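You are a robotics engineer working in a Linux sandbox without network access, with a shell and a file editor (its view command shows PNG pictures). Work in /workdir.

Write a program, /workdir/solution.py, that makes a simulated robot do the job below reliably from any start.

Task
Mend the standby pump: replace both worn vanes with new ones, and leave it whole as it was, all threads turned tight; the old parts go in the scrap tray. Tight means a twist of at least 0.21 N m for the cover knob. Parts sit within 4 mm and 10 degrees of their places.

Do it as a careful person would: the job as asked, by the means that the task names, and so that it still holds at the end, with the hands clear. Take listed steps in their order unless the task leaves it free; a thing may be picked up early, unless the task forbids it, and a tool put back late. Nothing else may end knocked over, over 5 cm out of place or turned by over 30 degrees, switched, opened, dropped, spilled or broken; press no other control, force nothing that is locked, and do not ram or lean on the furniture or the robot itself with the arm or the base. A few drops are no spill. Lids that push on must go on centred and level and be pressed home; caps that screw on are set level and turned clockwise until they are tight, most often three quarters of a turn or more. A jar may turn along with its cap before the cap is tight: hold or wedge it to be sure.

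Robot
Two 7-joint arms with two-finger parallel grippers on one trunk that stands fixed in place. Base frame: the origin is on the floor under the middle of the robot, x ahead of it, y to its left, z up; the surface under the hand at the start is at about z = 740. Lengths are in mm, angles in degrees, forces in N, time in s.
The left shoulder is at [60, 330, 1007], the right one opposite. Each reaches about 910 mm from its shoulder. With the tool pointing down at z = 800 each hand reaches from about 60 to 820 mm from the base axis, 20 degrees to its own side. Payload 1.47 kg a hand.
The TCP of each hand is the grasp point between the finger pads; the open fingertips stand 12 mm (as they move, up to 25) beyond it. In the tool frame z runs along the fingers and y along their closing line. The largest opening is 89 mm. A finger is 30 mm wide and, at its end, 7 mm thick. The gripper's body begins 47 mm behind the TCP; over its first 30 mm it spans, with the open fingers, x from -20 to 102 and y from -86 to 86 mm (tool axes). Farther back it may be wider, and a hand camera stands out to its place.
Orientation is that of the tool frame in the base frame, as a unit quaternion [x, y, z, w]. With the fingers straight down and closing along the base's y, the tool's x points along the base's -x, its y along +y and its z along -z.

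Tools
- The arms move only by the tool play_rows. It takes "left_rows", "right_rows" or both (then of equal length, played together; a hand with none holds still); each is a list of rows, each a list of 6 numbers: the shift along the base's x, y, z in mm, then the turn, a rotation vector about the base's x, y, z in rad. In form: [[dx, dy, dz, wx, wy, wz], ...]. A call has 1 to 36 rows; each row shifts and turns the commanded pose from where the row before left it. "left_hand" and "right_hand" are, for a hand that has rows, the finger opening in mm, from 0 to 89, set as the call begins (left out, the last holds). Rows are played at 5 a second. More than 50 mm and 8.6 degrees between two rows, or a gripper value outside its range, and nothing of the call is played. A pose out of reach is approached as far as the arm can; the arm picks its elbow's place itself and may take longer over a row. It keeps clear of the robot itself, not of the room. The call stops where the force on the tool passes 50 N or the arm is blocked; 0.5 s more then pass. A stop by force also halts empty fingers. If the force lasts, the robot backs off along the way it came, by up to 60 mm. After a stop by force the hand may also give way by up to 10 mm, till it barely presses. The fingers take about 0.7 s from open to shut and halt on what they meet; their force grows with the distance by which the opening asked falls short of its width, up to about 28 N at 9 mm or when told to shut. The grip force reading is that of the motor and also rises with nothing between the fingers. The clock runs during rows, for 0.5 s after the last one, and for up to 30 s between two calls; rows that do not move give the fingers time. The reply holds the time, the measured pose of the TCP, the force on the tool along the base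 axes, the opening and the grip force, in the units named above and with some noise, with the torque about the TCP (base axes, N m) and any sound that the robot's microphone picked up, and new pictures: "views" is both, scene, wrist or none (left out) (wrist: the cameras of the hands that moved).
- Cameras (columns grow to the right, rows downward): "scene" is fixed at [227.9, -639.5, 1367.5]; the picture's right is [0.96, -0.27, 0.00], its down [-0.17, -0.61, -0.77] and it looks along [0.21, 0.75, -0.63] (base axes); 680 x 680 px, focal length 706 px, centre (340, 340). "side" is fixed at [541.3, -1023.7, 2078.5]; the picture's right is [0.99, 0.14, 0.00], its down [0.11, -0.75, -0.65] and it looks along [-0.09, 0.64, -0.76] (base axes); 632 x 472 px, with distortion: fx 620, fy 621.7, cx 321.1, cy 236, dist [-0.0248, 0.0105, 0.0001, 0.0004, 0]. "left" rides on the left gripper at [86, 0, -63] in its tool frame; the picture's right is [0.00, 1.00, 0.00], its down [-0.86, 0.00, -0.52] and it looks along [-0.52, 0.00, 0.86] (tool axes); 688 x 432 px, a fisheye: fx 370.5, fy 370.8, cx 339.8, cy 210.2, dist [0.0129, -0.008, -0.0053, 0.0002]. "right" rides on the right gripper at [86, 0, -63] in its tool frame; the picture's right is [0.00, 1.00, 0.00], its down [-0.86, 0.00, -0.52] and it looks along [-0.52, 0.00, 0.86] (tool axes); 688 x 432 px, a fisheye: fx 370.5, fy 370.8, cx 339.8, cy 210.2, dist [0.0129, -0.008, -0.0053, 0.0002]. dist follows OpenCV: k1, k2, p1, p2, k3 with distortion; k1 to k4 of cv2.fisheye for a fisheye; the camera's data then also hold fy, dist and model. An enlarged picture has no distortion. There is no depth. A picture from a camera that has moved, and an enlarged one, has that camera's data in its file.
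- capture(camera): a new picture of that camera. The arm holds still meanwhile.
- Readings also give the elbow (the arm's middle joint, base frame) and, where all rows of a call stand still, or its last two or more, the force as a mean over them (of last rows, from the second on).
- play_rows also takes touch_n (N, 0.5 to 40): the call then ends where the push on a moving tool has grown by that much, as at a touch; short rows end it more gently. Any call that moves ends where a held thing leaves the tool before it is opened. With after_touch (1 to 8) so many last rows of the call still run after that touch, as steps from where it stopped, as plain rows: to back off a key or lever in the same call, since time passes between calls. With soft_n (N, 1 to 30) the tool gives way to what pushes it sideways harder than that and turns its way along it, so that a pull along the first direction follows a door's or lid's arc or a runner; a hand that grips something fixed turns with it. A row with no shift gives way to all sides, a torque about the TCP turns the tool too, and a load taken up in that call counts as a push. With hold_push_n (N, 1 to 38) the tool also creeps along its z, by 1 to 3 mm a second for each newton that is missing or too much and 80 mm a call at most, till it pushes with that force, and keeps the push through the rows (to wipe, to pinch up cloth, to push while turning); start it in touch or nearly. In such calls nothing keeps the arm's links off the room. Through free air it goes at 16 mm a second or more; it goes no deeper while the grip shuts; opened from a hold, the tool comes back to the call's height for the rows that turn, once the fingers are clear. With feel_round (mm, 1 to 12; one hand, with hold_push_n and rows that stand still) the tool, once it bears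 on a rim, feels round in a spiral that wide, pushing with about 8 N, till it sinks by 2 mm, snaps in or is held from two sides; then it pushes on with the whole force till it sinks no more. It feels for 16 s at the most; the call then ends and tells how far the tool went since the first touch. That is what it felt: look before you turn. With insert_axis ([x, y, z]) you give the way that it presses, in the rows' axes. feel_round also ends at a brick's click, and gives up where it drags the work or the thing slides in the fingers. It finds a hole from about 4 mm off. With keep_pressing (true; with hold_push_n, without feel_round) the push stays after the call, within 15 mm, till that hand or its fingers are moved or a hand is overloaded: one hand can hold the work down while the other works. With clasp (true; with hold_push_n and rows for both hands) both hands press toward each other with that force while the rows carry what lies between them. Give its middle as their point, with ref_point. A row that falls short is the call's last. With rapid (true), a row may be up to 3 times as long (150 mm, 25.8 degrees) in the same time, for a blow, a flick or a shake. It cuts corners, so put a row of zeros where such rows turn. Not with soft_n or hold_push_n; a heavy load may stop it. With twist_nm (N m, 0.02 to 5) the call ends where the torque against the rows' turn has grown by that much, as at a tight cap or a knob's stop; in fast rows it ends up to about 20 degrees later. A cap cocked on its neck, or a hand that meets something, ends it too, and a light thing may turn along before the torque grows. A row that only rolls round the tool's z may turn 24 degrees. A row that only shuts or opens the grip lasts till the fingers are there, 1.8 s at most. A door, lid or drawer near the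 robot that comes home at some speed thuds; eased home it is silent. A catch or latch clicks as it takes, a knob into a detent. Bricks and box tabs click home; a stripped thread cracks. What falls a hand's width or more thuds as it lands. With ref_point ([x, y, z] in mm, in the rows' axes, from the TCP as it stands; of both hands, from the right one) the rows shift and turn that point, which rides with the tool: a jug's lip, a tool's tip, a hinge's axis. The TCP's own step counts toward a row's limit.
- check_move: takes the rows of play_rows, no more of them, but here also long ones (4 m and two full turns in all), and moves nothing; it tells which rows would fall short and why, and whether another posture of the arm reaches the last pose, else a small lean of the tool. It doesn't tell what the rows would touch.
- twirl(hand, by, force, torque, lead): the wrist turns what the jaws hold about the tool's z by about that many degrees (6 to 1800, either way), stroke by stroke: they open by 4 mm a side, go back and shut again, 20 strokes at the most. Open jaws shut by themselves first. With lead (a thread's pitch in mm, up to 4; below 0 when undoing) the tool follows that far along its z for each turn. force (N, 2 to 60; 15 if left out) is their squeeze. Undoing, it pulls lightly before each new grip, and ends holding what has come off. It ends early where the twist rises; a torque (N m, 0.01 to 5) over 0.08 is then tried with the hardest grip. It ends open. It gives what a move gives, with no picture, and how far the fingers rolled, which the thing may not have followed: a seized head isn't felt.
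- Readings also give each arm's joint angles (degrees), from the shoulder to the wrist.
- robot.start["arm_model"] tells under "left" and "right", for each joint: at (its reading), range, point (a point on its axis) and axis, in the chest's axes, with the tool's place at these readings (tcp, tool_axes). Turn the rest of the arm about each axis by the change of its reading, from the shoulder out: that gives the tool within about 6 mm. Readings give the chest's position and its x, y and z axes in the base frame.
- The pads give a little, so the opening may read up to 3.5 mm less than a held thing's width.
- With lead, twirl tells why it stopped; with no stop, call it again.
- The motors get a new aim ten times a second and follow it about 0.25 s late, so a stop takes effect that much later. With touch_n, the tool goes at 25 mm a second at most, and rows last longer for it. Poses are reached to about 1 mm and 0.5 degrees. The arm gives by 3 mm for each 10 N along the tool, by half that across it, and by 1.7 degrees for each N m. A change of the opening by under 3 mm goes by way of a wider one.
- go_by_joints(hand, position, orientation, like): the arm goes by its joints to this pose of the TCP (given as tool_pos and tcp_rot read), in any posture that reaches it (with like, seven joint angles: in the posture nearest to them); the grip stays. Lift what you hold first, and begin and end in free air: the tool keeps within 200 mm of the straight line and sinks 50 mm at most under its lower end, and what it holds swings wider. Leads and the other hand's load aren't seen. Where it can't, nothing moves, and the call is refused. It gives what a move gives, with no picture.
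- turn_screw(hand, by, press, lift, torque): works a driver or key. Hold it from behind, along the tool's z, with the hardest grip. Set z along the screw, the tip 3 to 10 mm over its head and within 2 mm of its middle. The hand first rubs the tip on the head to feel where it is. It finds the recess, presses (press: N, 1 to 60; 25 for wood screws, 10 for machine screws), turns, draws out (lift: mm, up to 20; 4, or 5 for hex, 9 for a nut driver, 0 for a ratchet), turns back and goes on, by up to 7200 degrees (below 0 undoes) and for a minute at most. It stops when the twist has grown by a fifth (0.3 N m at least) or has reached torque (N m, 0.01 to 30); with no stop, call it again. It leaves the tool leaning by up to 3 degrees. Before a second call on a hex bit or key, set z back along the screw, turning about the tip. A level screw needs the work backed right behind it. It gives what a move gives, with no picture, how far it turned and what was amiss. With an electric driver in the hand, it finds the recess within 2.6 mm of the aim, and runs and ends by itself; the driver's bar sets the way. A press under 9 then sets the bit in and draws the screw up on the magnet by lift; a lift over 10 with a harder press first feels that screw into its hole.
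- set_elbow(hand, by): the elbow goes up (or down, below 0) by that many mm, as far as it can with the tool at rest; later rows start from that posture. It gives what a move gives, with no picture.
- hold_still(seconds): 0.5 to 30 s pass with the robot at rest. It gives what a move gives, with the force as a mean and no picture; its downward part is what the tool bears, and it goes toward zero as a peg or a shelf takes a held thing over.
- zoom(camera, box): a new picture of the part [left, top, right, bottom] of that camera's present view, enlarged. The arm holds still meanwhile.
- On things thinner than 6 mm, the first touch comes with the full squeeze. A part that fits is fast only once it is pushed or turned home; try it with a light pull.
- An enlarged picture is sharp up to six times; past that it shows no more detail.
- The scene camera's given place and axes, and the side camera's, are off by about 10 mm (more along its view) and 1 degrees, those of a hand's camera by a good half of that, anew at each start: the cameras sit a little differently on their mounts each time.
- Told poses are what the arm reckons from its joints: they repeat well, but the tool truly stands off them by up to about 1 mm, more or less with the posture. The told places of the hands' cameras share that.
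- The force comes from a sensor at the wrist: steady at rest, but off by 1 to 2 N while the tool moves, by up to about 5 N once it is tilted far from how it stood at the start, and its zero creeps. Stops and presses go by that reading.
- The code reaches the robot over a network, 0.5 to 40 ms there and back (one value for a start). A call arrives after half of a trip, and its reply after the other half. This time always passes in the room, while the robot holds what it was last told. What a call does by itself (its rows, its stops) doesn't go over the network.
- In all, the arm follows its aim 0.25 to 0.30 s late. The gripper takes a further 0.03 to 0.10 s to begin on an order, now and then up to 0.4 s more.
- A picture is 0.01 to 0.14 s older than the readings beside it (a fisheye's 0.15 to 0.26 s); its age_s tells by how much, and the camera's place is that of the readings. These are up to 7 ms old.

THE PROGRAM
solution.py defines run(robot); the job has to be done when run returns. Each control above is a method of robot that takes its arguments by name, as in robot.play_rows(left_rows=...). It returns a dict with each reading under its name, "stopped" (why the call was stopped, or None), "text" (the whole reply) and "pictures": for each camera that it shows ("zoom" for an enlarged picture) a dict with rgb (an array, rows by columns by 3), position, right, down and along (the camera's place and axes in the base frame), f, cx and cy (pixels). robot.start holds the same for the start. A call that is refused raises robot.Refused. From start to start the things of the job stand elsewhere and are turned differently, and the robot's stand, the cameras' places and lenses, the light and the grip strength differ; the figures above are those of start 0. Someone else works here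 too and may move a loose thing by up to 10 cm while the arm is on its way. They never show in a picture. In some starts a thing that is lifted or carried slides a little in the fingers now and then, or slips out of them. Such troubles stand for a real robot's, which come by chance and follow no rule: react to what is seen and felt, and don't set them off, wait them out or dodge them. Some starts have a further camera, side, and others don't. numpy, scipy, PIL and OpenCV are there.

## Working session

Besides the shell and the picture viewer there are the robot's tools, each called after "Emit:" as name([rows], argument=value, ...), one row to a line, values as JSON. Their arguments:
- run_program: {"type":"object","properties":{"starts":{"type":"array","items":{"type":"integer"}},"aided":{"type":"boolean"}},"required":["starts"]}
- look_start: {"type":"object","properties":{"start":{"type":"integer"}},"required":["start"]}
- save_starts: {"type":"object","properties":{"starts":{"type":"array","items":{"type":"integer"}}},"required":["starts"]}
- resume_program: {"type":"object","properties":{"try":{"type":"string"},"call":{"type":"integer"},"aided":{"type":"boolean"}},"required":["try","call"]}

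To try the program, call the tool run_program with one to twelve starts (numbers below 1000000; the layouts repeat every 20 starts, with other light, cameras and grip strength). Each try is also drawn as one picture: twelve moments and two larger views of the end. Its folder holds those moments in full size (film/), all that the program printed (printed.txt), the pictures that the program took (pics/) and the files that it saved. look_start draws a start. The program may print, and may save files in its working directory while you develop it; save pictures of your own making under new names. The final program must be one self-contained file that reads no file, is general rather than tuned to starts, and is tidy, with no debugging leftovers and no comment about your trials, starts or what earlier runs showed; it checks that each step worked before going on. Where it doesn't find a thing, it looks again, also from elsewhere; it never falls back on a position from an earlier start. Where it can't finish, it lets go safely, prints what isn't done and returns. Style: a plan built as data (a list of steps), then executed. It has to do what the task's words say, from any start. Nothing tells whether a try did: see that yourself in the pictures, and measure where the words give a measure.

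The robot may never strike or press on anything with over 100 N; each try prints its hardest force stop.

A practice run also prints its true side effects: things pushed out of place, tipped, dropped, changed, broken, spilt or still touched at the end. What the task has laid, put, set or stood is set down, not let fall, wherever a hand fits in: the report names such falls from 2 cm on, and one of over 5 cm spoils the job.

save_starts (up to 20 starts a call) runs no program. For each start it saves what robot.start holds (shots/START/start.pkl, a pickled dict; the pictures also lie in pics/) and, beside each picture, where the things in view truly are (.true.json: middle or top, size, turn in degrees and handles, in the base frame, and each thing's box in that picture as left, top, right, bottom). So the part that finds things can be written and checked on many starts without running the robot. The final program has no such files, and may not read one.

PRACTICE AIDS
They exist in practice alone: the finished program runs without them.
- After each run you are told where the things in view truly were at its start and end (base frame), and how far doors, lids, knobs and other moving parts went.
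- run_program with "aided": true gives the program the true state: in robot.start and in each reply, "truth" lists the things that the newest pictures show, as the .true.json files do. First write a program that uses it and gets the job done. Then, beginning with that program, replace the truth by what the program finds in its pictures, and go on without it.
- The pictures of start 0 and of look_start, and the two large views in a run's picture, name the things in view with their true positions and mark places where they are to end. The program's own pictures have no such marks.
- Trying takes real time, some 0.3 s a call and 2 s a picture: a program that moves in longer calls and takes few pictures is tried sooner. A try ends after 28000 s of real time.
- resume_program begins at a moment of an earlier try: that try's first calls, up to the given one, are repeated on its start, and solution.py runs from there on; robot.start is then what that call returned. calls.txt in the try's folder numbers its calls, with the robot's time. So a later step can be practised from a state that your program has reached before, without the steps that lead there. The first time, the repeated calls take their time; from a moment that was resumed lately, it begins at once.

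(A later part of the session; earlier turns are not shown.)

Emit:
resume_program(try="runs/008_start0", call=154, aided=true)

```text
start 0: the program ran to its end; ended at 993 s after 56 calls; force stops 0; side effects: none; picture: runs/009_start0/film.png
truly, at the start (base frame, mm): pump cover middle [420.0, 10.0, 821.0], turned -90.0 degrees; carbon vane middle [410.0, 260.0, 762.0], turned 0.0 degrees; carbon vane middle [410.0, 200.0, 762.0], turned 0.0 degrees; cover knob middle [420.0, 92.0, 824.0], turned -90.0 degrees; cover knob middle [420.0, -72.0, 824.0], turned -90.0 degrees; scrap tray top [296.0, -188.0, 744.0], turned -91.0 degrees; scrap tray middle [296.0, -188.0, 752.0], turned -91.0 degrees; leaflet middle [734.0, -35.0, 873.0], turned -90.0 degrees; loupe middle [390.0, -425.0, 749.0], turned -90.0 degrees; tin middle [300.0, -420.0, 749.0], turned -115.0 degrees
truly, at the end (base frame, mm): pump cover middle [420.0, 10.0, 821.0], turned -90.0 degrees; carbon vane middle [437.0, -12.0, 795.0], turned -45.0 degrees; carbon vane middle [403.0, -12.0, 795.0], turned -135.0 degrees; carbon vane middle [442.0, 28.0, 795.0], turned 45.0 degrees; cover knob middle [420.0, 92.0, 824.0], turned 75.0 degrees; cover knob middle [420.0, -72.0, 824.0], turned 118.0 degrees; worn vane middle [292.0, -180.0, 746.0], turned 91.0 degrees; worn vane middle [296.0, -221.0, 766.0], turned 90.0 degrees; scrap tray top [296.0, -189.0, 744.0], turned -91.0 degrees; scrap tray middle [296.0, -189.0, 752.0], turned -91.0 degrees; leaflet middle [734.0, -35.0, 873.0], turned -90.0 degrees; loupe middle [390.0, -425.0, 749.0], turned -90.0 degrees; tin middle [300.0, -420.0, 749.0], turned -115.0 degrees; tin middle [480.0, -415.0, 749.0], turned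 -81.0 degrees
, 840.0]]}
   T {'name': 'cover knob', 'centre': [420.0, -72.0, 831.0], 'size': [32.0, 31.0, 44.0], 'yaw': 133.0, 'tilt': 0, 'foot_top_z': [809.0, 853.0], 'handles': [[420.0, -72.0, 847.0]]}
twirl t 875.7 left [419.9, -72.2, 862.4] [-0.32 -0.81 89.84] F [1.3, 0.6, 0.1] T [-0.08, 0.19, 0.02] op 47.7 g 0.1 j7 -33.4  
     >> fingers rolled: 720.0
     >> strokes: 6
   T {'name': 'cover knob', 'centre': [420.0, 92.0, 824.0], 'size': [32.0, 31.0, 44.0], 'yaw': 75.0, 'tilt': 0, 'foot_top_z': [802.0, 846.0], 'handles': [[420.0, 92.0, 840.0]]}
   T {'name': 'cover knob', 'centre': [420.0, -72.0, 829.0], 'size': [32.0, 31.0, 44.0], 'yaw': 133.0, 'tilt': 0, 'foot_top_z': [807.0, 851.0], 'handles': [[420.0, -72.0, 845.0]]}
twirl t 927.5 left [419.9, -72.8, 861.5] [ 0.01 -1.13 89.19] F [1.2, 0.3, -0.3] T [-0.05, 0.19, 0.02] op 47.2 g 0.1 j7 -33.6  
     >> fingers rolled: 720.0
     >> strokes: 6
   T {'name': 'cover knob', 'centre': [420.0, 92.0, 824.0], 'size': [32.0, 31.0, 44.0], 'yaw': 75.0, 'tilt': 0, 'foot_top_z': [802.0, 846.0], 'handles': [[420.0, 92.0, 840.0]]}
   T {'name': 'cover knob', 'centre': [420.0, -72.0, 826.0], 'size': [32.0, 31.0, 44.0], 'yaw': 135.0, 'tilt': 0, 'foot_top_z': [804.0, 848.0], 'handles': [[420.0, -72.0, 842.0]]}
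twirl t 979.4 left [419.8, -72.2, 860.5] [-0.64 -0.82 88.87] F [1.3, 0.2, -0.4] T [-0.03, 0.2, 0.03] op 47.2 g 0.0 j7 -33.5  
     >> fingers rolled: 720.0
     >> strokes: 6
   T {'name': 'cover knob', 'centre': [420.0, 92.0, 824.0], 'size': [32.0, 31.0, 44.0], 'yaw': 75.0, 'tilt': 0, 'foot_top_z': [802.0, 846.0], 'handles': [[420.0, 92.0, 840.0]]}
   T {'name': 'cover knob', 'centre': [420.0, -72.0, 824.0], 'size': [32.0, 31.0, 44.0], 'yaw': 137.0, 'tilt': 0, 'foot_top_z': [802.0, 846.0], 'handles': [[420.0, -72.0, 840.0]]}
twirl t 991.7 left [420.0, -72.0, 860.8] [-0.16 -1.27 67.32] F [1.6, 0.2, -0.2] T [-0.03, 0.23, 0.03] op 47.2 g 0.0 j7 -53.7 STOP the twist at the wrist rose to the torque asked for
     >> fingers rolled: 11.0
     >> strokes: 2
   T {'name': 'cover knob', 'centre': [420.0, 92.0, 824.0], 'size': [32.0, 31.0, 44.0], 'yaw': 75.0, 'tilt': 0, 'foot_top_z': [802.0, 846.0], 'handles': [[420.0, 92.0, 840.0]]}
   T {'name': 'cover knob', 'centre': [420.0, -72.0, 824.0], 'size': [32.0, 31.0, 44.0], 'yaw': 118.0, 'tilt': 0, 'foot_top_z': [802.0, 846.0], 'handles': [[420.0, -72.0, 840.0]]}
rel t 993.1 left [420.4, -71.7, 920.9] [-0.16 -1.27 67.32] F [1.4, 0.3, -1.0] T [-0.04, 0.21, 0.03] op 47.2 g 0.0 j7 -56.2
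```

```bash
cd /workdir; grep -v "^go" runs/009_start0/printed.txt | grep -v "300.0, " | sed -e "s/'size': \[[^]]*\], //" -e 's/STOP stopped in row/STOP/' -e "s/, 'handles.*//"| cut -c1-230 | head -60; ls runs/009_start0/pics/*png | tr '\n' ' '; tail -1 runs/009_start0/calls.txt
```

```text
fine t 607.1 left [531.3, 239.9, 840.7] [ 0.23  0.   -0.23] F [1.0, -0.2, -0.3] T [0.05, 0.15, -0.01] op 49.9 g 0.1 j7 -168.7  
rel t 609.2 left [530.7, 240.0, 807.5] [ 0.34  0.   -0.34] F [0.8, 0.1, 0.0] T [0.0, 0.13, 0.0] op 49.9 g 0.0 j7 -168.4  
grip t 611.0 left [530.3, 240.1, 807.4] [ 0.23  0.12 -0.23] F [0.8, -0.8, 0.1] T [0.18, 0.15, -0.01] op 28.0 g 27.5 j7 -168.5  
fine t 616.8 left [420.1, 10.8, 904.5] [-0.23  0.    0.34] F [1.1, -0.3, -4.7] T [0.05, 0.17, -0.01] op 28.0 g 27.7 j7 -136.4  
   T {'name': 'pump cover', 'centre': [421.0, 11.0, 868.0], 'yaw': -89.0, 'tilt': 0, 'foot_top_z': [836.0, 900.0]}
rel t 618.5 left [419.5, 10.3, 895.8] [-0.23  0.12  0.34] F [0.6, -0.2, -4.9] T [0.01, 0.14, -0.01] op 28.0 g 28.2 j7 -136.3 STOP 6 (left hand): the force on the tool changed by as much as was asked; the c
grip t 620.0 left [419.7, 10.1, 895.8] [-0.23  0.12  0.34] F [1.1, -0.2, -0.1] T [0.04, 0.16, 0.0] op 49.6 g 0.1 j7 -136.3  
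   T {'name': 'pump cover', 'centre': [420.0, 10.0, 821.0], 'yaw': -90.0, 'tilt': 0, 'foot_top_z': [790.0, 852.0]}
fine t 625.3 left [299.9, 158.6, 830.5] [-0.   -0.23  0.34] F [0.9, 0.0, -0.2] T [0.0, 0.14, -0.01] op 49.6 g 0.1 j7 -149.2  
rel t 627.4 left [300.1, 159.5, 794.2] [-0.   -0.23  0.34] F [1.6, -0.2, -0.2] T [0.05, 0.24, 0.0] op 49.6 g 0.2 j7 -148.4  
grip t 629.1 left [300.1, 159.5, 794.4] [-0.   -0.23  0.34] F [1.6, -0.1, 0.1] T [0.02, 0.22, 0.0] op 31.2 g 27.1 j7 -148.4  
fine t 635.6 left [420.4, 92.0, 890.2] [ 0.41 -0.08 90.  ] F [1.1, -0.1, -0.1] T [0.03, 0.17, -0.01] op 31.2 g 28.3 j7 -57.2  
rel t 639.4 left [420.2, 91.1, 863.8] [ 0.24 -0.08 90.  ] F [1.0, -0.1, 0.0] T [-0.01, 0.07, 0.0] op 31.2 g 28.1 j7 -55.7 STOP 16 (left hand): the force on the tool changed by as much as was asked; the 
   T {'name': 'cover knob', 'centre': [420.0, 92.0, 831.0], 'yaw': 90.0, 'tilt': 0, 'foot_top_z': [809.0, 853.0]
twirl t 690.1 left [420.4, 91.9, 860.7] [ 0.33 -0.81 89.35] F [1.3, 0.1, -0.2] T [0.0, 0.19, 0.0] op 47.2 g 0.0 j7 -55.7  
     >> fingers rolled: 720.0
     >> strokes: 6
   T {'name': 'cover knob', 'centre': [420.0, 92.0, 829.0], 'yaw': 90.0, 'tilt': 0, 'foot_top_z': [807.0, 851.0]
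twirl t 741.8 left [420.1, 92.0, 859.3] [ 0.58 -1.21 89.1 ] F [0.9, 0.3, -0.1] T [-0.03, 0.15, 0.01] op 47.2 g 0.0 j7 -55.6  
     >> fingers rolled: 720.0
     >> strokes: 6
   T {'name': 'cover knob', 'centre': [420.0, 92.0, 826.0], 'yaw': 89.0, 'tilt': 0, 'foot_top_z': [804.0, 848.0]
twirl t 793.5 left [420.1, 91.1, 856.9] [ 0.09 -1.54 89.35] F [1.3, 0.1, -0.1] T [-0.01, 0.21, 0.01] op 47.2 g 0.1 j7 -54.4  
     >> fingers rolled: 720.0
     >> strokes: 6
   T {'name': 'cover knob', 'centre': [420.0, 92.0, 824.0], 'yaw': 90.0, 'tilt': 0, 'foot_top_z': [802.0, 846.0]
twirl t 805.3 left [419.9, 91.1, 857.0] [ 0.1  -1.54 76.19] F [1.2, 0.6, -0.6] T [-0.08, 0.2, 0.01] op 47.2 g 0.0 j7 -67.3 STOP the twist at the wrist rose to the torque asked for
     >> fingers rolled: 11.0
     >> strokes: 2
   T {'name': 'cover knob', 'centre': [420.0, 92.0, 824.0], 'yaw': 75.0, 'tilt': 0, 'foot_top_z': [802.0, 846.0]
rel t 806.6 left [419.4, 91.1, 916.3] [ 0.1  -1.54 76.35] F [1.3, 0.3, -0.6] T [-0.03, 0.2, 0.01] op 47.2 g 0.1 j7 -69.7  
fine t 811.6 left [301.0, 260.3, 830.1] [0.11 0.11 0.23] F [1.4, 0.0, -0.4] T [0.01, 0.21, 0.01] op 49.9 g 0.1 j7 -160.0  
grip t 815.2 left [300.1, 259.8, 793.2] [0.12 0.23 0.23] F [1.3, 0.2, 0.1] T [-0.01, 0.2, 0.01] op 32.0 g 28.1 j7 -159.8  
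fine t 821.6 left [419.8, -72.2, 890.2] [-0.16 -0.32 90.  ] F [1.3, 0.7, -0.4] T [-0.08, 0.2, 0.01] op 32.0 g 27.9 j7 -35.4  
rel t 825.5 left [420.0, -71.9, 862.7] [-0.08 -0.24 90.  ] F [1.1, 0.2, 0.2] T [-0.03, 0.23, 0.01] op 32.0 g 27.9 j7 -34.6 STOP 17 (left hand): the force on the tool changed by as much as was asked; the 
   T {'name': 'cover knob', 'centre': [420.0, 92.0, 824.0], 'yaw': 75.0, 'tilt': 0, 'foot_top_z': [802.0, 846.0]
   T {'name': 'cover knob', 'centre': [420.0, -72.0, 831.0], 'yaw': 133.0, 'tilt': 0, 'foot_top_z': [809.0, 853.0]
twirl t 875.7 left [419.9, -72.2, 862.4] [-0.32 -0.81 89.84] F [1.3, 0.6, 0.1] T [-0.08, 0.19, 0.02] op 47.7 g 0.1 j7 -33.4  
     >> fingers rolled: 720.0
     >> strokes: 6
   T {'name': 'cover knob', 'centre': [420.0, 92.0, 824.0], 'yaw': 75.0, 'tilt': 0, 'foot_top_z': [802.0, 846.0]
   T {'name': 'cover knob', 'centre': [420.0, -72.0, 829.0], 'yaw': 133.0, 'tilt': 0, 'foot_top_z': [807.0, 851.0]
twirl t 927.5 left [419.9, -72.8, 861.5] [ 0.01 -1.13 89.19] F [1.2, 0.3, -0.3] T [-0.05, 0.19, 0.02] op 47.2 g 0.1 j7 -33.6  
     >> fingers rolled: 720.0
     >> strokes: 6
   T {'name': 'cover knob', 'centre': [420.0, 92.0, 824.0], 'yaw': 75.0, 'tilt': 0, 'foot_top_z': [802.0, 846.0]
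   T {'name': 'cover knob', 'centre': [420.0, -72.0, 826.0], 'yaw': 135.0, 'tilt': 0, 'foot_top_z': [804.0, 848.0]
twirl t 979.4 left [419.8, -72.2, 860.5] [-0.64 -0.82 88.87] F [1.3, 0.2, -0.4] T [-0.03, 0.2, 0.03] op 47.2 g 0.0 j7 -33.5  
     >> fingers rolled: 720.0
     >> strokes: 6
   T {'name': 'cover knob', 'centre': [420.0, 92.0, 824.0], 'yaw': 75.0, 'tilt': 0, 'foot_top_z': [802.0, 846.0]
   T {'name': 'cover knob', 'centre': [420.0, -72.0, 824.0], 'yaw': 137.0, 'tilt': 0, 'foot_top_z': [802.0, 846.0]
twirl t 991.7 left [420.0, -72.0, 860.8] [-0.16 -1.27 67.32] F [1.6, 0.2, -0.2] T [-0.03, 0.23, 0.03] op 47.2 g 0.0 j7 -53.7 STOP the twist at the wrist rose to the torque asked for
     >> fingers rolled: 11.0
     >> strokes: 2
   T {'name': 'cover knob', 'centre': [420.0, 92.0, 824.0], 'yaw': 75.0, 'tilt': 0, 'foot_top_z': [802.0, 846.0]
   T {'name': 'cover knob', 'centre': [420.0, -72.0, 824.0], 'yaw': 118.0, 'tilt': 0, 'foot_top_z': [802.0, 846.0]
rel t 993.1 left [420.4, -71.7, 920.9] [-0.16 -1.27 67.32] F [1.4, 0.3, -1.0] T [-0.04, 0.21, 0.03] op 47.2 g 0.0 j7 -56.2  
runs/009_start0/pics/199_left.png runs/009_start0/pics/203_scene.png runs/009_start0/pics/213_zoom.png runs/009_start0/pics/215_scene.png runs/009_start0/pics/218_scene.png runs/009_start0/pics/221_scene.png runs/009_start0/pics/224_scene.png runs/009_start0/pics/226_scene.png runs/009_start0/pics/237_zoom.png runs/009_start0/pics/239_scene.png runs/009_start0/pics/242_scene.png runs/009_start0/pics/245_scene.png runs/009_start0/pics/248_scene.png runs/009_start0/pics/250_scene.png 210 993.1 s play_rows
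```

```bash
cd /workdir; python3 -c "
from PIL import Image
a=[Image.open(f).convert('RGB') for f in ('runs/008_start0/pics/151_zoom.png','runs/009_start0/pics/213_zoom.png','runs/009_start0/pics/199_left.png','runs/008_start0/pics/152_left.png')]
M=Image.new('RGB',(1376,1120))
M.paste(a[0],(0,0));M.paste(a[1],(688,0));M.paste(a[2],(0,688));M.paste(a[3],(688,688));M.save('v/o.png')"
```

```text
(no output)
```

View /workdir/v/o.png

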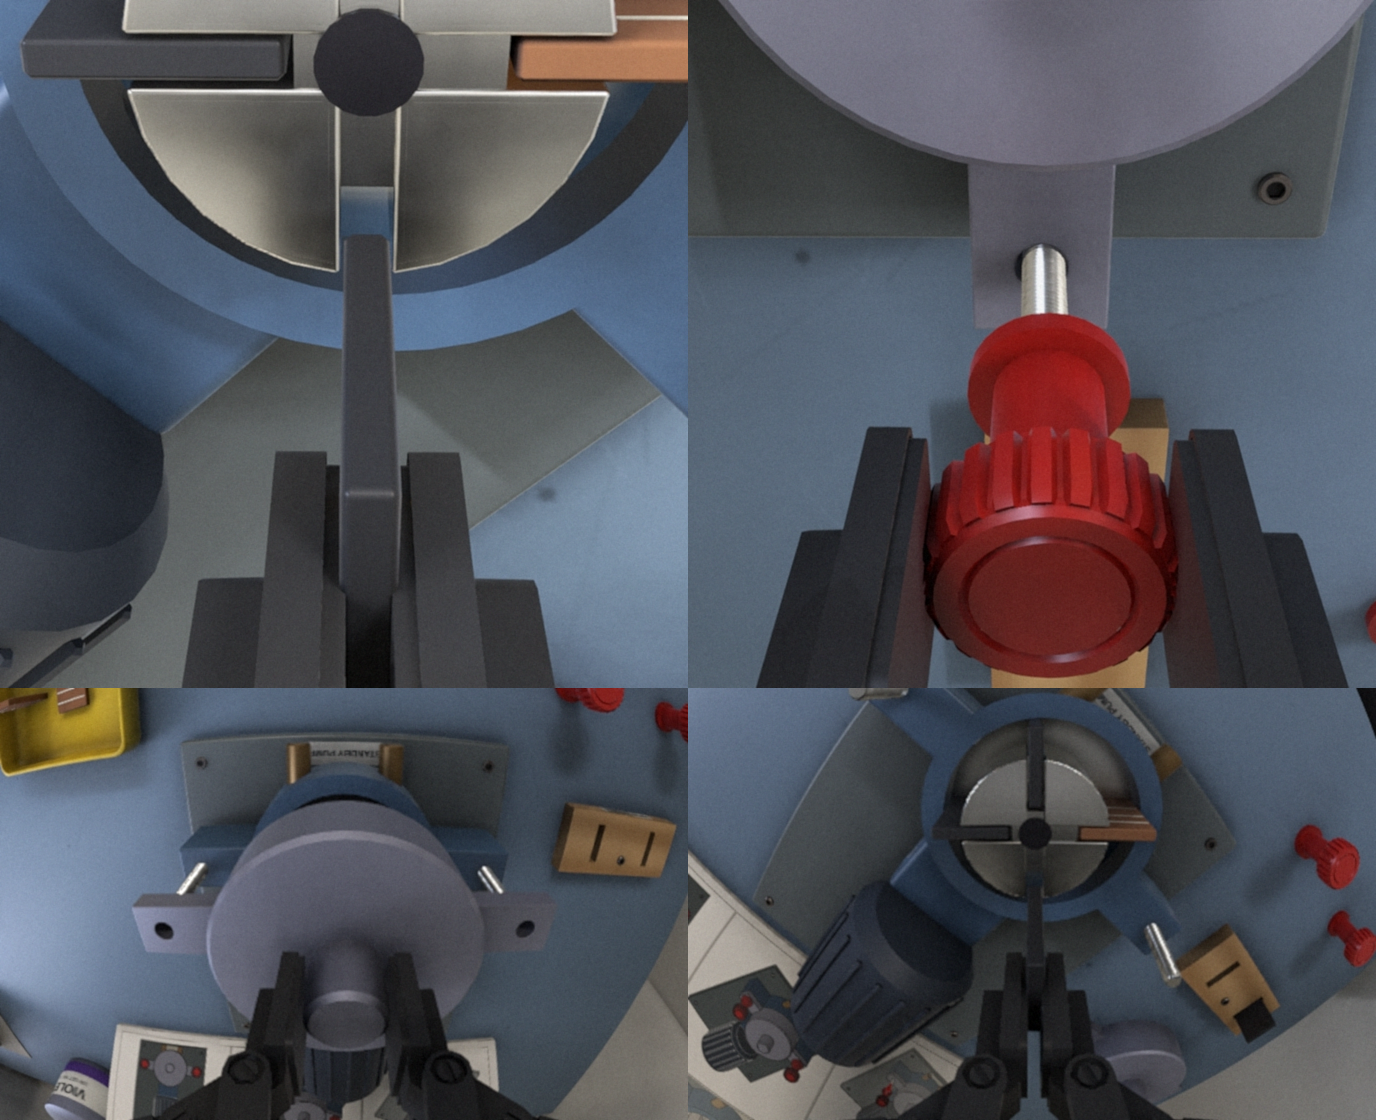

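```bash
cd /workdir; cat > aided.py <<'E'
import numpy as np, pickle
from scipy.spatial.transform import Rotation as R
np.set_printoptions(precision=1, suppress=True, linewidth=200)
DOWN = R.from_quat([0, 1, 0, 0])
def rz(a): return R.from_euler('z', a, degrees=True)
def unit(a): return np.array([np.cos(np.radians(a)), np.sin(np.radians(a)), 0])
class Lost(Exception): pass
class Hand:
    def __init__(s, robot, side, shared):
        s.r, s.side, s.sh = robot, side, shared; s.sg = 1 if side == 'left' else -1
    def g(s, k): return s.sh['st'][s.side + '_' + k]
    pos = property(lambda s: np.array(s.g('tool_pos')))
    rot = property(lambda s: R.from_quat(s.g('tcp_rot')))
    def split(s):
        q = (s.rot * DOWN.inv()).as_quat(); y = np.degrees(2 * np.arctan2(q[2], q[3]))
        y += 360 * round((s.sg * (s.g('joint angles')[6] + 148) - y) / 360)
        return y, (rz(-y) * s.rot * DOWN.inv()).as_rotvec(degrees=True)
    def log(s, tag):
        st = s.sh['st']; y, sw = s.split()
        print(f"{tag:8s} t {st['time']} {s.side[0]} {s.pos} yaw {y:.1f} {sw[:2]} F {s.g('ft_force')} op {s.g('opening')} j7 {s.g('joint angles')[6]}", ('STOP ' + st['stopped'][:110]) if st['stopped'] else '')
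        for l in st['text'].split('\n'):
            if not l.startswith(('time', 'left_', 'right_', 'chest', 'left joints', 'right joints', 'stopped', 'strokes')): print('     >>', l)
    def play(s, rows, op=None, tag='', **kw):
        if op is not None: kw[s.side + '_hand'] = op
        s.sh['st'] = s.r.play_rows(**{s.side + '_rows': [list(map(float, r)) for r in rows]}, **kw); s.log(tag)
        return s.sh['st']
    def go(s, pos, yaw=None, swing=(0, 0, 0), step=35, still=0, tag='go', **kw):
        y0, s0 = s.split(); yaw = y0 if yaw is None else yaw; swing = np.array(swing, float); d = np.array(pos) - s.pos
        n = int(max(1, np.ceil(np.linalg.norm(d) / step), np.ceil((abs(yaw - y0) + np.linalg.norm(swing - s0)) / 8.2)))
        rs = [rz(y0 + (yaw - y0) * t) * R.from_rotvec(s0 + (swing - s0) * t, degrees=True) for t in np.linspace(0, 1, n + 1)]
        rows = [[*(d / n), *(b * a.inv()).as_rotvec()] for a, b in zip(rs, rs[1:])] + [[0] * 6] * still
        for i in range(0, len(rows), 36):
            st = s.play(rows[i:i + 36], tag=tag, **kw)
            if st['stopped']: break
        return st
    def fine(s, pos, yaw, swing=(0, 0, 0), **kw):
        s.go(pos, yaw, swing, still=1, **kw)
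        for i in range(2): s.go(pos, yaw, swing, still=1, tag='fine')
    def rel(s, d, n, **kw): return s.play([[*(np.array(d) / n), 0, 0, 0]] * n, tag='rel', **kw)
    def grip(s, op): return s.play([[0] * 6] * 4, op=op, tag='grip')
    def call(s, name, **kw):
        s.sh['st'] = getattr(s.r, name)(hand=s.side, **kw); s.log(name); return s.sh['st']

def run(robot):
    sh = {'st': robot.start}; L = Hand(robot, 'left', sh); Rr = Hand(robot, 'right', sh)
    shots = []; T = {}
    def snap(tag, cam='left', box=None):
        r = robot.capture(camera=cam) if box is None else robot.zoom(camera=cam, box=box)
        p = dict(list(r['pictures'].values())[0]); p.update(tag=tag, cam=cam, truth=r.get('truth'), st={k: v for k, v in sh['st'].items() if k not in ('pictures', 'truth', 'text')})
        shots.append(p); return [t for t in r['truth'] if 'centre' in t]
    def near(tr, name, p):
        c = [t for t in tr if name in t['name']]
        return min(c, key=lambda t: np.linalg.norm(np.array(t['centre']) - p))
    def held(tag, name):
        t = near(snap(tag), name, L.pos); y, _ = L.split()
        off = L.rot.inv().apply(np.array(t['centre']) - L.pos)
        print('   HELD', tag, name, 'in tool', off, 'yaw', round(t['yaw'] - y) % 360, 'tilt', t['tilt'], t['foot_top_z'])
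        if np.linalg.norm(off) > 70: raise Lost(tag)
        return t
    def job():
        tr = [t for t in robot.start['truth'] if 'centre' in t]
        P = np.array(near(tr, 'pump cover', 0)['centre']) * [1, 1, 0]; Z = np.array([0, 0, 1.])
        Rr.go([330, -420, 1120], -30)
        L.go(L.pos * [1, 1, 0] + 1050 * Z)
        for i, (y, r, z, tl) in enumerate(((0, 50, 930, 0), (45, 60, 1010, 0), (90, 40, 930, 0), (135, 10, 930, 20), (180, 50, 930, 0), (225, 40, 1010, 0), (270, 40, 930, 0), (200, 110, 950, -20))):
            L.go(P + r * unit(y) + z * Z, y, (0, tl, 0), still=2); snap(f'cal{i}')
        parks = [P + [-120, 150, 0], P + [-120, 250, 0]]
        for k, sy in enumerate((82, -82)):
            K = P + [0, sy, 0]
            L.go(K + 930 * Z, 90, op=48); L.fine(K + 880 * Z, 90); L.rel([0, 0, -26], 8, touch_n=5)
            for i in range(6):
                r = L.call('twirl', by=-720 if i < 3 else -180, lead=-1.25)
                if r['stopped']: break
                L.go(K + L.pos[2] * Z, 90)
            L.rel([0, 0, 35], 8, touch_n=8); held(f'knob{k}_off', 'knob')
            L.go(K + 930 * Z); L.go(parks[k] + 930 * Z, 150); L.go(parks[k] + 815 * Z, 150, still=2); held(f'knob{k}_park', 'knob')
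            L.rel([0, 0, -36], 12, touch_n=3); L.grip(55); L.go(parks[k] + 930 * Z, 150)
        L.go(P + 930 * Z, 180, op=50); L.fine(P + 885 * Z, 180); snap('cover_hover'); L.rel([0, 0, -29], 8, touch_n=5); L.grip(0); held('cover_grip', 'cover')
        L.rel([0, 0, 50], 14, touch_n=15); held('cover_off', 'pump cover')
        CP = P + [110, 230, 0]
        L.go(P + 935 * Z); L.go(CP + 935 * Z, 180); L.go(CP + 830 * Z, 180, still=2); held('cover_park', 'pump cover')
        L.rel([0, 0, -36], 12, touch_n=5); L.grip(60); L.go(CP + 930 * Z, 180)
        for y in (180, 90):
            L.go(P + 45 * unit(y) + 900 * Z, y, op=89, still=2); tr = snap(f'rotor{y}'); snap(f'rotorz{y}', box=[215, 0, 465, 250])
        vs = [t for t in tr if 'vane' in t['name'] and t['centre'][2] > 780]
        for t in vs: print('   VANE', t['name'], np.array(t['centre']) - P, t['yaw'])
        worn = [t for t in vs if 'worn' in t['name']]; C = P + [0, -5, 0]
        slots = []
        for k, t in enumerate(worn):
            phi = (t['yaw'] + 25) % 360 - 25; rr = (np.array(t['centre']) - C) @ unit(phi); flip = phi > 300
            assert rr > 0
            gp = C + 43 * unit(phi); gy = phi - 180 * flip; slots.append((gp, gy, (43 - rr) * (-1 if flip else 1)))
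            L.go(gp + 910 * Z, gy, op=18); L.fine(gp + 850 * Z, gy); snap(f'worn{k}_hover'); L.rel([0, 0, -28], 8, touch_n=4); L.grip(0)
            L.rel([0, 0, 55], 14, touch_n=12); held(f'worn{k}_off', 'worn')
            L.go(gp + 910 * Z); tray = near(snap('scene', 'scene'), 'tray', 0); TP = np.array(tray['centre']) * [1, 1, 0]
            L.go(TP + 910 * Z, 100, still=2); held(f'worn{k}_tray', 'worn'); tray = near(snap('scene', 'scene'), 'tray', 0); print('   TRAY', TP, tray['centre'])
            TP = np.array(tray['centre']) * [1, 1, 0] + (k - .5) * 40 * unit(tray['yaw'])
            L.go(TP + 815 * Z, 100, (20, 0, 0)); L.rel([0, 0, -36], 12, touch_n=3); L.grip(25); L.go(TP + 910 * Z, 100, still=2); snap(f'worn{k}_laid')
        for k, (gp, gy, off) in enumerate(slots):
            V = P + [-10, 190 + 60 * k, 0]
            L.go(V + [-50, 0, 910], 180, op=89); L.go(V + [-50, 0, 860], 180, still=2); snap(f'holder{k}')
            g = V + off * unit(180)
            L.fine(g + 820 * Z, 180, op=18); snap(f'new{k}_hover'); L.rel([0, 0, -31], 8, touch_n=4); L.grip(0); L.rel([0, 0, 30], 8, touch_n=12); held(f'new{k}_off', 'carbon')
            snap(f'new{k}_offz', box=[260, 130, 420, 330])
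            L.go(g + 910 * Z); L.go(gp + 910 * Z, gy); L.fine(gp + 875 * Z, gy); t = held(f'new{k}_over', 'carbon'); snap(f'new{k}_overz', box=[260, 130, 420, 330])
            L.rel([0, 0, -60], 20, touch_n=4); held(f'new{k}_in', 'carbon')
            if L.pos[2] > 828: raise Lost('vane blocked')
            L.grip(18); L.go(gp + 910 * Z, gy)
        L.go(P + 45 * unit(180) + 900 * Z, 180, op=89, still=2); tr = snap('rotor_done')
        L.go(CP + [-50, 0, 910], 180, still=2); c = near(snap('cover_look'), 'pump cover', 0); print('   PARKED', CP, c['centre'], c['yaw'])
        g = np.array(c['centre']) * [1, 1, 0]; gy = 270 + c['yaw']
        L.fine(g + 840 * Z, gy, op=50); snap('cover_hover2'); L.rel([0, 0, -34], 8, touch_n=4); L.grip(0); L.go(g + 935 * Z, still=2); held('cover_up', 'pump cover')
        L.go(P + 935 * Z, 180); L.fine(P + 905 * Z, 180); t = held('cover_over', 'pump cover')
        L.rel([0, 0, -54], 20, touch_n=4)
        if L.pos[2] > 865:
            L.play([[0] * 6] * 5, tag='feel', hold_push_n=8, feel_round=4); L.rel([0, 0, 851 - L.pos[2]], 12, touch_n=6)
        held('cover_on', 'pump cover')
        if L.pos[2] > 865: raise Lost('cover blocked')
        L.grip(50); L.go(P + 930 * Z, 180)
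        for k, sy in enumerate((82, -82)):
            K = P + [0, sy, 0]
            L.go(parks[k] + 930 * Z, 150, op=89); L.go(parks[k] + 50 * unit(150) + 880 * Z, 150, still=2); c = near(snap(f'knob{k}_look'), 'knob', parks[k] + 760 * Z); print('   PARKED', parks[k], c['centre'], c['tilt'])
            g = np.array(c['centre']) * [1, 1, 0]
            L.fine(g + 825 * Z, 150, op=50); snap(f'knob{k}_hover'); L.rel([0, 0, -32], 8, touch_n=4); L.grip(0); L.go(g + 930 * Z, still=2); held(f'knob{k}_up', 'knob')
            L.go(K + 930 * Z, 180); L.fine(K + 892 * Z, 180); held(f'knob{k}_over', 'knob'); L.rel([0, 0, -40], 16, touch_n=4); held(f'knob{k}_on', 'knob')
            if L.pos[2] > 870: raise Lost('knob blocked')
            for i in range(6):
                r = L.call('twirl', by=720, lead=1.25, torque=0.3)
                if r['stopped']: break
                L.go(K + L.pos[2] * Z, 180)
            L.go(K + 930 * Z, 180)
        L.go(P + 50 * unit(180) + 950 * Z, 180, op=89, still=2); snap('end')
    try: job()
    except Lost as e:
        print('LOST', e); robot.hold_still(seconds=2)
        for t in snap('lost', 'scene') + snap('lost'): print('   T', t['name'], t['centre'], t['yaw'], t['tilt'])
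    finally: pickle.dump(shots, open('shots.pkl', 'wb'))
E
cp aided.py solution.py
```

```text
(no output)
```

Emit:
run_program(starts=[1,6], aided=true)

```text
start 1: the program ran to its end; ended at 543 s after 163 calls; force stops 0; side effects: none; picture: runs/010_start1/film.png
truly, at the start (base frame, mm): pump cover middle [420.0, 10.0, 821.0], turned -90.0 degrees; carbon vane middle [410.0, 260.0, 762.0], turned 0.0 degrees; carbon vane middle [410.0, 200.0, 762.0], turned 0.0 degrees; cover knob middle [420.0, 92.0, 824.0], turned -90.0 degrees; cover knob middle [420.0, -72.0, 824.0], turned -90.0 degrees; scrap tray top [388.0, -236.0, 744.0], turned -85.0 degrees; scrap tray middle [388.0, -236.0, 752.0], turned -85.0 degrees; tin middle [480.0, -415.0, 749.0], turned -81.0 degrees; loupe middle [390.0, -425.0, 749.0], turned -90.0 degrees; tin middle [300.0, -420.0, 749.0], turned -115.0 degrees
truly, at the end (base frame, mm): pump cover middle [531.0, 240.0, 771.0], turned -90.0 degrees; carbon vane middle [437.0, -12.0, 795.0], turned -45.0 degrees; carbon vane middle [392.0, 134.0, 742.0], turned -86.0 degrees; carbon vane middle [403.0, -12.0, 795.0], turned -135.0 degrees; carbon vane middle [443.0, 27.0, 795.0], turned -135.0 degrees; cover knob middle [300.0, 160.0, 762.0], turned 150.0 degrees; cover knob middle [300.0, 260.0, 762.0], turned -49.0 degrees; worn vane middle [377.0, -231.0, 746.0], turned 101.0 degrees; worn vane middle [383.0, -272.0, 746.0], turned 102.0 degrees; scrap tray top [388.0, -237.0, 744.0], turned -85.0 degrees; scrap tray middle [388.0, -237.0, 752.0], turned -85.0 degrees; leaflet middle [764.0, 67.0, 873.0], turned -88.0 degrees; tin middle [300.0, -420.0, 749.0], turned -115.0 degrees;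 loupe middle [390.0, -425.0, 749.0], turned -90.0 degrees; tin middle [480.0, -415.0, 749.0], turned -81.0 degrees
7.8 259.5 819.9] yaw 179.8 [ 0.  -0.1] F [0.1, 0.0, 1.1] op 18.4 j7 20.6 
fine     t 527.6 l [398.5 260.4 819.9] yaw 180.3 [-0.5  0.1] F [0.4, 0.0, 1.7] op 18.4 j7 21.7 
rel      t 529.8 l [398.5 260.3 788.6] yaw 180.2 [-0.5  0.1] F [0.4, 0.2, 1.5] op 18.4 j7 16.2 
grip     t 531.3 l [398.5 260.3 788.6] yaw 180.2 [-0.5  0. ] F [0.1, 0.3, 1.5] op 4.8 j7 16.2 
rel      t 533.5 l [398.5 260.  819.2] yaw 180.2 [-0.3  0.1] F [0.6, 0.0, 1.2] op 4.8 j7 21.4 
   HELD new1_off carbon in tool [11.4  0.2 26.2] yaw 180 tilt 0 [771.0, 815.0]
go       t 534.7 l [397.7 260.5 909.9] yaw 180.2 [-0.  -0.1] F [0.1, 0.4, 1.5] op 4.8 j7 26.4 
go       t 537.1 l [390.1  34.7 910.3] yaw 135.0 [-0.   0.1] F [-0.1, 0.2, 1.7] op 0.0 j7 -2.5 STOP stopped in row 7 (left hand): the held thing left the tool; the commanded pose is now the measured one
     >> heard: thud
go       t 538.2 l [389.8  35.3 875. ] yaw 135.0 [-0.   0.1] F [0.2, 0.4, 1.5] op 0.0 j7 -4.3 
fine     t 539.2 l [389.8  35.2 875.1] yaw 135.0 [-0.   0.1] F [0.2, 0.2, 1.7] op 0.0 j7 -4.3 
fine     t 540.1 l [389.8  35.2 875.1] yaw 135.0 [-0.   0.1] F [0.2, 0.3, 1.4] op 0.0 j7 -4.3 
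   HELD new1_over carbon in tool [42.6 24.1 80.2] yaw 90 tilt 0 [773.0, 817.0]
LOST new1_over
   T pump cover [531.0, 240.0, 771.0] -90.0 0
   T carbon vane [437.0, -12.0, 795.0] -45.0 0
   T carbon vane [392.0, 134.0, 742.0] -86.0 90
   T carbon vane [403.0, -12.0, 795.0] -135.0 0
   T carbon vane [443.0, 27.0, 795.0] -135.0 0
   T cover knob [300.0, 160.0, 762.0] 150.0 0
   T cover knob [300.0, 260.0, 762.0] -49.0 0
   T worn vane [377.0, -231.0, 746.0] 101.0 90
   T worn vane [383.0, -272.0, 746.0] 102.0 90
   T scrap tray [388.0, -237.0, 752.0] -85.0 0
   T leaflet [764.0, 67.0, 873.0] -88.0 0
   T tin [300.0, -420.0, 749.0] -115.0 0
   T loupe [390.0, -425.0, 749.0] -90.0 0
   T tin [480.0, -415.0, 749.0] -81.0 0
   T pump cover [531.0, 240.0, 771.0] -90.0 0
   T carbon vane [437.0, -12.0, 795.0] -45.0 0
   T carbon vane [392.0, 134.0, 742.0] -86.0 90
   T carbon vane [403.0, -12.0, 795.0] -135.0 0
   T carbon vane [443.0, 27.0, 795.0] -135.0 0
   T cover knob [300.0, 160.0, 762.0] 150.0 0
   T cover knob [300.0, 260.0, 762.0] -49.0 0
   T worn vane [377.0, -231.0, 746.0] 101.0 90
   T worn vane [383.0, -272.0, 746.0] 102.0 90
   T scrap tray [388.0, -237.0, 752.0] -85.0 0
   T leaflet [764.0, 67.0, 873.0] -88.0 0
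   T tin [300.0, -420.0, 749.0] -115.0 0
   T loupe [390.0, -425.0, 749.0] -90.0 0
   T tin [480.0, -415.0, 749.0] -81.0 0

start 6: the program ran to its end; ended at 440 s after 76 calls; force stops 0; side effects: none; picture: runs/010_start6/film.png
truly, at the start (base frame, mm): pump cover middle [470.0, 110.0, 821.0], turned -90.0 degrees; carbon vane middle [460.0, 360.0, 762.0], turned 0.0 degrees; carbon vane middle [460.0, 300.0, 762.0], turned 0.0 degrees; cover knob middle [470.0, 192.0, 824.0], turned -90.0 degrees; cover knob middle [470.0, 28.0, 824.0], turned -90.0 degrees; scrap tray top [379.0, -132.0, 744.0], turned -106.0 degrees; scrap tray middle [379.0, -132.0, 752.0], turned -106.0 degrees; tin middle [530.0, -315.0, 749.0], turned -81.0 degrees; loupe middle [440.0, -325.0, 749.0], turned -90.0 degrees; tin middle [350.0, -320.0, 749.0], turned -115.0 degrees; leaflet middle [795.0, 151.0, 873.0], turned -83.0 degrees
truly, at the end (base frame, mm): pump cover middle [470.0, 115.0, 861.0], turned -90.0 degrees; carbon vane middle [487.0, 88.0, 795.0], turned -45.0 degrees; carbon vane middle [460.0, 360.0, 762.0], turned 0.0 degrees; carbon vane middle [453.0, 88.0, 795.0], turned -135.0 degrees; carbon vane middle [460.0, 300.0, 762.0], turned 0.0 degrees; cover knob middle [350.0, 260.0, 762.0], turned -31.0 degrees; cover knob middle [349.0, 360.0, 762.0], turned 150.0 degrees; worn vane middle [492.0, 127.0, 795.0], turned 45.0 degrees; worn vane middle [448.0, 127.0, 795.0], turned 135.0 degrees; scrap tray top [379.0, -132.0, 744.0], turned -106.0 degrees; leaflet middle [795.0, 151.0, 873.0], turned -83.0 degrees; tin middle [350.0, -320.0, 749.0], turned -115.0 degrees; loupe middle [440.0, -325.0, 749.0], turned -90.0 degrees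; tin middle [530.0, -315.0, 749.0], turned -81.0 degrees
7 6.9 
go       t 420.6 l [350.1 360.3 929.6] yaw 149.7 [-0.2  0.4] F [0.1, -0.3, -0.2] op 55.1 j7 1.7 
go       t 422.7 l [471.  109.7 929.8] yaw 180.2 [-0.1 -0.7] F [0.3, 0.2, -0.3] op 49.9 j7 24.1 
go       t 423.9 l [469.4 110.4 884.9] yaw 180.1 [0.2 0.1] F [0.3, 0.0, -0.2] op 49.9 j7 18.6 
fine     t 424.8 l [469.9 109.3 885. ] yaw 179.5 [0.2 0.1] F [0.2, -0.2, -0.2] op 49.9 j7 18.0 
fine     t 425.8 l [470.4 110.  885. ] yaw 180.2 [-0.2 -0.2] F [0.1, 0.1, -0.1] op 49.9 j7 18.4 
rel      t 428.0 l [470.4 110.  856.2] yaw 180.1 [-0.2 -0.2] F [0.3, -0.2, -0.1] op 49.9 j7 14.7 
grip     t 429.7 l [470.2 110.1 856.1] yaw 180.1 [-0.1 -0.2] F [0.5, -0.2, -0.3] op 28.1 j7 14.6 
   HELD cover_grip cover in tool [-0.1  0.2 35.1] yaw 90 tilt 0 [790.0, 852.0]
rel      t 433.1 l [470.1 109.8 906.9] yaw 180.1 [-0.2 -0.2] F [0.3, 0.0, -4.6] op 28.1 j7 22.0 
   HELD cover_off pump cover in tool [ 0.  -0.1 34.9] yaw 90 tilt 0 [840.0, 903.0]
go       t 433.9 l [469.6 109.8 935.2] yaw 180.1 [0.1 0.6] F [0.1, 0.0, -0.1] op 19.7 j7 27.2 
go       t 435.0 l [488.6 149.3 935.3] yaw 180.6 [0.  0.5] F [0.8, 1.5, -0.5] op 0.0 j7 22.1 STOP stopped in row 3 (left hand): the held thing left the tool; the commanded pose is now the measured one
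go       t 437.3 l [579.  336.5 829.5] yaw 179.5 [0.1 0. ] F [0.3, -0.1, -0.2] op 0.0 j7 -22.6 
   HELD cover_park pump cover in tool [-107.2  222.4  -31.1] yaw 90 tilt 0 [830.0, 892.0]
LOST cover_park
   T pump cover [470.0, 115.0, 861.0] -90.0 0
   T carbon vane [487.0, 88.0, 795.0] -45.0 0
   T carbon vane [460.0, 360.0, 762.0] 0.0 0
   T carbon vane [460.0, 300.0, 762.0] 0.0 0
   T cover knob [350.0, 260.0, 762.0] -31.0 0
   T cover knob [349.0, 360.0, 762.0] 150.0 0
   T worn vane [492.0, 127.0, 795.0] 45.0 0
   T worn vane [448.0, 127.0, 795.0] 135.0 0
   T leaflet [795.0, 151.0, 873.0] -83.0 0
   T tin [350.0, -320.0, 749.0] -115.0 0
   T loupe [440.0, -325.0, 749.0] -90.0 0
   T tin [530.0, -315.0, 749.0] -81.0 0
   T pump cover [470.0, 115.0, 861.0] -90.0 0
   T carbon vane [487.0, 88.0, 795.0] -45.0 0
   T carbon vane [460.0, 360.0, 762.0] 0.0 0
   T carbon vane [460.0, 300.0, 762.0] 0.0 0
   T cover knob [350.0, 260.0, 762.0] -31.0 0
   T cover knob [349.0, 360.0, 762.0] 150.0 0
   T worn vane [492.0, 127.0, 795.0] 45.0 0
   T worn vane [448.0, 127.0, 795.0] 135.0 0
   T leaflet [795.0, 151.0, 873.0] -83.0 0
   T tin [350.0, -320.0, 749.0] -115.0 0
   T loupe [440.0, -325.0, 749.0] -90.0 0
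   T tin [530.0, -315.0, 749.0] -81.0 0
```

```bash
cd /workdir; ls runs/01*; for r in runs/010* runs/011*; do echo == $r; grep -E "HELD|VANE|LOST|PARKED|TRAY|>>|   T " $r/printed.txt | grep -v "fingers rolled" | cut -c1-150; done
```

```text
runs/010_start1:
calls.txt
film
film.png
pics
printed.txt
shots.pkl
solution.py

runs/010_start6:
calls.txt
film
film.png
pics
printed.txt
shots.pkl
solution.py
== runs/010_start1
   HELD knob0_off knob in tool [-0.9 -0.2 28.9] yaw 0 tilt 0 [850.0, 894.0]
   HELD knob0_park knob in tool [-0.7 -0.1 29.5] yaw 0 tilt 0 [764.0, 808.0]
   HELD knob1_off knob in tool [-0.3 -0.1 32.5] yaw 161 tilt 0 [850.0, 894.0]
   HELD knob1_park knob in tool [ 0.8  0.3 33. ] yaw 161 tilt 0 [761.0, 805.0]
   HELD cover_grip cover in tool [ 0.5  0.1 34.2] yaw 90 tilt 0 [790.0, 852.0]
   HELD cover_off pump cover in tool [-0.1  0.3 34.8] yaw 90 tilt 0 [841.0, 903.0]
   HELD cover_park pump cover in tool [-0.1  0.8 34.4] yaw 90 tilt 0 [764.0, 826.0]
   VANE carbon vane [ 17. -22. 795.] -45.0
   VANE carbon vane [-17. -22. 795.] -135.0
   VANE worn vane [ 22.  17. 795.] 45.0
   VANE worn vane [-22.  17. 795.] 135.0
   HELD worn0_off worn in tool [13.3 -0.3 26.8] yaw 0 tilt 0 [828.0, 872.0]
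   HELD worn0_tray worn in tool [13.5  0.2 27.1] yaw 0 tilt 0 [860.0, 904.0]
   TRAY [ 388. -236.    0.] [388.0, -236.0, 752.0]
   HELD worn1_off worn in tool [12.5  0.2 26.6] yaw 0 tilt 0 [828.0, 872.0]
   HELD worn1_tray worn in tool [12.2  0.4 26.3] yaw 0 tilt 0 [861.0, 905.0]
   TRAY [ 388. -237.    0.] [388.0, -237.0, 752.0]
   HELD new0_off carbon in tool [12.  -0.3 27.1] yaw 180 tilt 0 [770.0, 814.0]
   HELD new0_over carbon in tool [11.1 -0.3 27.1] yaw 180 tilt 0 [826.0, 870.0]
   HELD new0_in carbon in tool [11.8 -0.6 26.8] yaw 180 tilt 0 [773.0, 817.0]
   HELD new1_off carbon in tool [11.4  0.2 26.2] yaw 180 tilt 0 [771.0, 815.0]
     >> heard: thud
   HELD new1_over carbon in tool [42.6 24.1 80.2] yaw 90 tilt 0 [773.0, 817.0]
LOST new1_over
   T pump cover [531.0, 240.0, 771.0] -90.0 0
   T carbon vane [437.0, -12.0, 795.0] -45.0 0
   T carbon vane [392.0, 134.0, 742.0] -86.0 90
   T carbon vane [403.0, -12.0, 795.0] -135.0 0
   T carbon vane [443.0, 27.0, 795.0] -135.0 0
   T cover knob [300.0, 160.0, 762.0] 150.0 0
   T cover knob [300.0, 260.0, 762.0] -49.0 0
   T worn vane [377.0, -231.0, 746.0] 101.0 90
   T worn vane [383.0, -272.0, 746.0] 102.0 90
   T scrap tray [388.0, -237.0, 752.0] -85.0 0
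   T leaflet [764.0, 67.0, 873.0] -88.0 0
   T tin [300.0, -420.0, 749.0] -115.0 0
   T loupe [390.0, -425.0, 749.0] -90.0 0
   T tin [480.0, -415.0, 749.0] -81.0 0
   T pump cover [531.0, 240.0, 771.0] -90.0 0
   T carbon vane [437.0, -12.0, 795.0] -45.0 0
   T carbon vane [392.0, 134.0, 742.0] -86.0 90
   T carbon vane [403.0, -12.0, 795.0] -135.0 0
   T carbon vane [443.0, 27.0, 795.0] -135.0 0
   T cover knob [300.0, 160.0, 762.0] 150.0 0
   T cover knob [300.0, 260.0, 762.0] -49.0 0
   T worn vane [377.0, -231.0, 746.0] 101.0 90
   T worn vane [383.0, -272.0, 746.0] 102.0 90
   T scrap tray [388.0, -237.0, 752.0] -85.0 0
   T leaflet [764.0, 67.0, 873.0] -88.0 0
   T tin [300.0, -420.0, 749.0] -115.0 0
   T loupe [390.0, -425.0, 749.0] -90.0 0
   T tin [480.0, -415.0, 749.0] -81.0 0
== runs/010_start6
   HELD knob0_off knob in tool [ 0.3  0.2 30. ] yaw 179 tilt 0 [850.0, 894.0]
   HELD knob0_park knob in tool [-0.7  0.7 29.1] yaw 179 tilt 0 [763.0, 808.0]
   HELD knob1_off knob in tool [ 0.3 -0.2 30.8] yaw 0 tilt 0 [850.0, 894.0]
   HELD knob1_park knob in tool [ 0.2  0.6 30.6] yaw 0 tilt 1 [761.0, 806.0]
   HELD cover_grip cover in tool [-0.1  0.2 35.1] yaw 90 tilt 0 [790.0, 852.0]
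   HELD cover_off pump cover in tool [ 0.  -0.1 34.9] yaw 90 tilt 0 [840.0, 903.0]
   HELD cover_park pump cover in tool [-107.2  222.4  -31.1] yaw 90 tilt 0 [830.0, 892.0]
LOST cover_park
   T pump cover [470.0, 115.0, 861.0] -90.0 0
   T carbon vane [487.0, 88.0, 795.0] -45.0 0
   T carbon vane [460.0, 360.0, 762.0] 0.0 0
   T carbon vane [460.0, 300.0, 762.0] 0.0 0
   T cover knob [350.0, 260.0, 762.0] -31.0 0
   T cover knob [349.0, 360.0, 762.0] 150.0 0
   T worn vane [492.0, 127.0, 795.0] 45.0 0
   T worn vane [448.0, 127.0, 795.0] 135.0 0
   T leaflet [795.0, 151.0, 873.0] -83.0 0
   T tin [350.0, -320.0, 749.0] -115.0 0
   T loupe [440.0, -325.0, 749.0] -90.0 0
   T tin [530.0, -315.0, 749.0] -81.0 0
   T pump cover [470.0, 115.0, 861.0] -90.0 0
   T carbon vane [487.0, 88.0, 795.0] -45.0 0
   T carbon vane [460.0, 360.0, 762.0] 0.0 0
   T carbon vane [460.0, 300.0, 762.0] 0.0 0
   T cover knob [350.0, 260.0, 762.0] -31.0 0
   T cover knob [349.0, 360.0, 762.0] 150.0 0
   T worn vane [492.0, 127.0, 795.0] 45.0 0
   T worn vane [448.0, 127.0, 795.0] 135.0 0
   T leaflet [795.0, 151.0, 873.0] -83.0 0
   T tin [350.0, -320.0, 749.0] -115.0 0
   T loupe [440.0, -325.0, 749.0] -90.0 0
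   T tin [530.0, -315.0, 749.0] -81.0 0
== runs/011*grep: runs/011*/printed.txt: No such file or directory
```

```bash
cd /workdir; sed -n '1,/^def run/p' aided.py | head -n -1 > aided_lib.py; cat aided_lib.py - > solution.py <<'E'
Hand.log = lambda s, tag: None
def run(robot):
    sh = {'st': robot.start}; L = Hand(robot, 'left', sh); Z = np.array([0, 0, 1.])
    tr = [t for t in robot.start['truth'] if 'centre' in t]
    vs = sorted({tuple(t['centre']) for t in tr if 'carbon' in t['name']})
    def rep(tag, live):
        r = sh['st'] if live else robot.capture(camera='left')
        c = [t for t in r.get('truth', []) if 'carbon' in t['name']]
        if not c: return print(tag, 'none')
        t = min(c, key=lambda t: np.linalg.norm(np.array(t['centre']) - L.pos))
        print(tag, 't', sh['st']['time'], L.rot.inv().apply(np.array(t['centre']) - L.pos), t['yaw'], t['tilt'], 'op', L.g('opening'), (sh['st']['stopped'] or '')[:70])
    for V in vs:
        V = np.array(V) * [1, 1, 0]; g = V + [-12, 0, 0]
        L.go(g + 950 * Z, 180, op=18); L.fine(g + 820 * Z, 180); L.rel([0, 0, -31], 8, touch_n=4); L.grip(0); L.rel([0, 0, 30], 8); rep('lift', False)
        for i in range(4):
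            L.go(g + [100, 0, 860], 150, step=20); L.go(g + [-100, 0, 860], 180, step=20); rep('live', True) if i == 0 else 0; rep(f'carry{i}', False)
            if L.g('opening') < 2: break
        else:
            L.go(g + [-100, 0, 800]); L.rel([0, 0, -20], 8, touch_n=3)
        L.grip(30); L.rel([0, 0, 100], 4)
E
```

```text
(no output)
```

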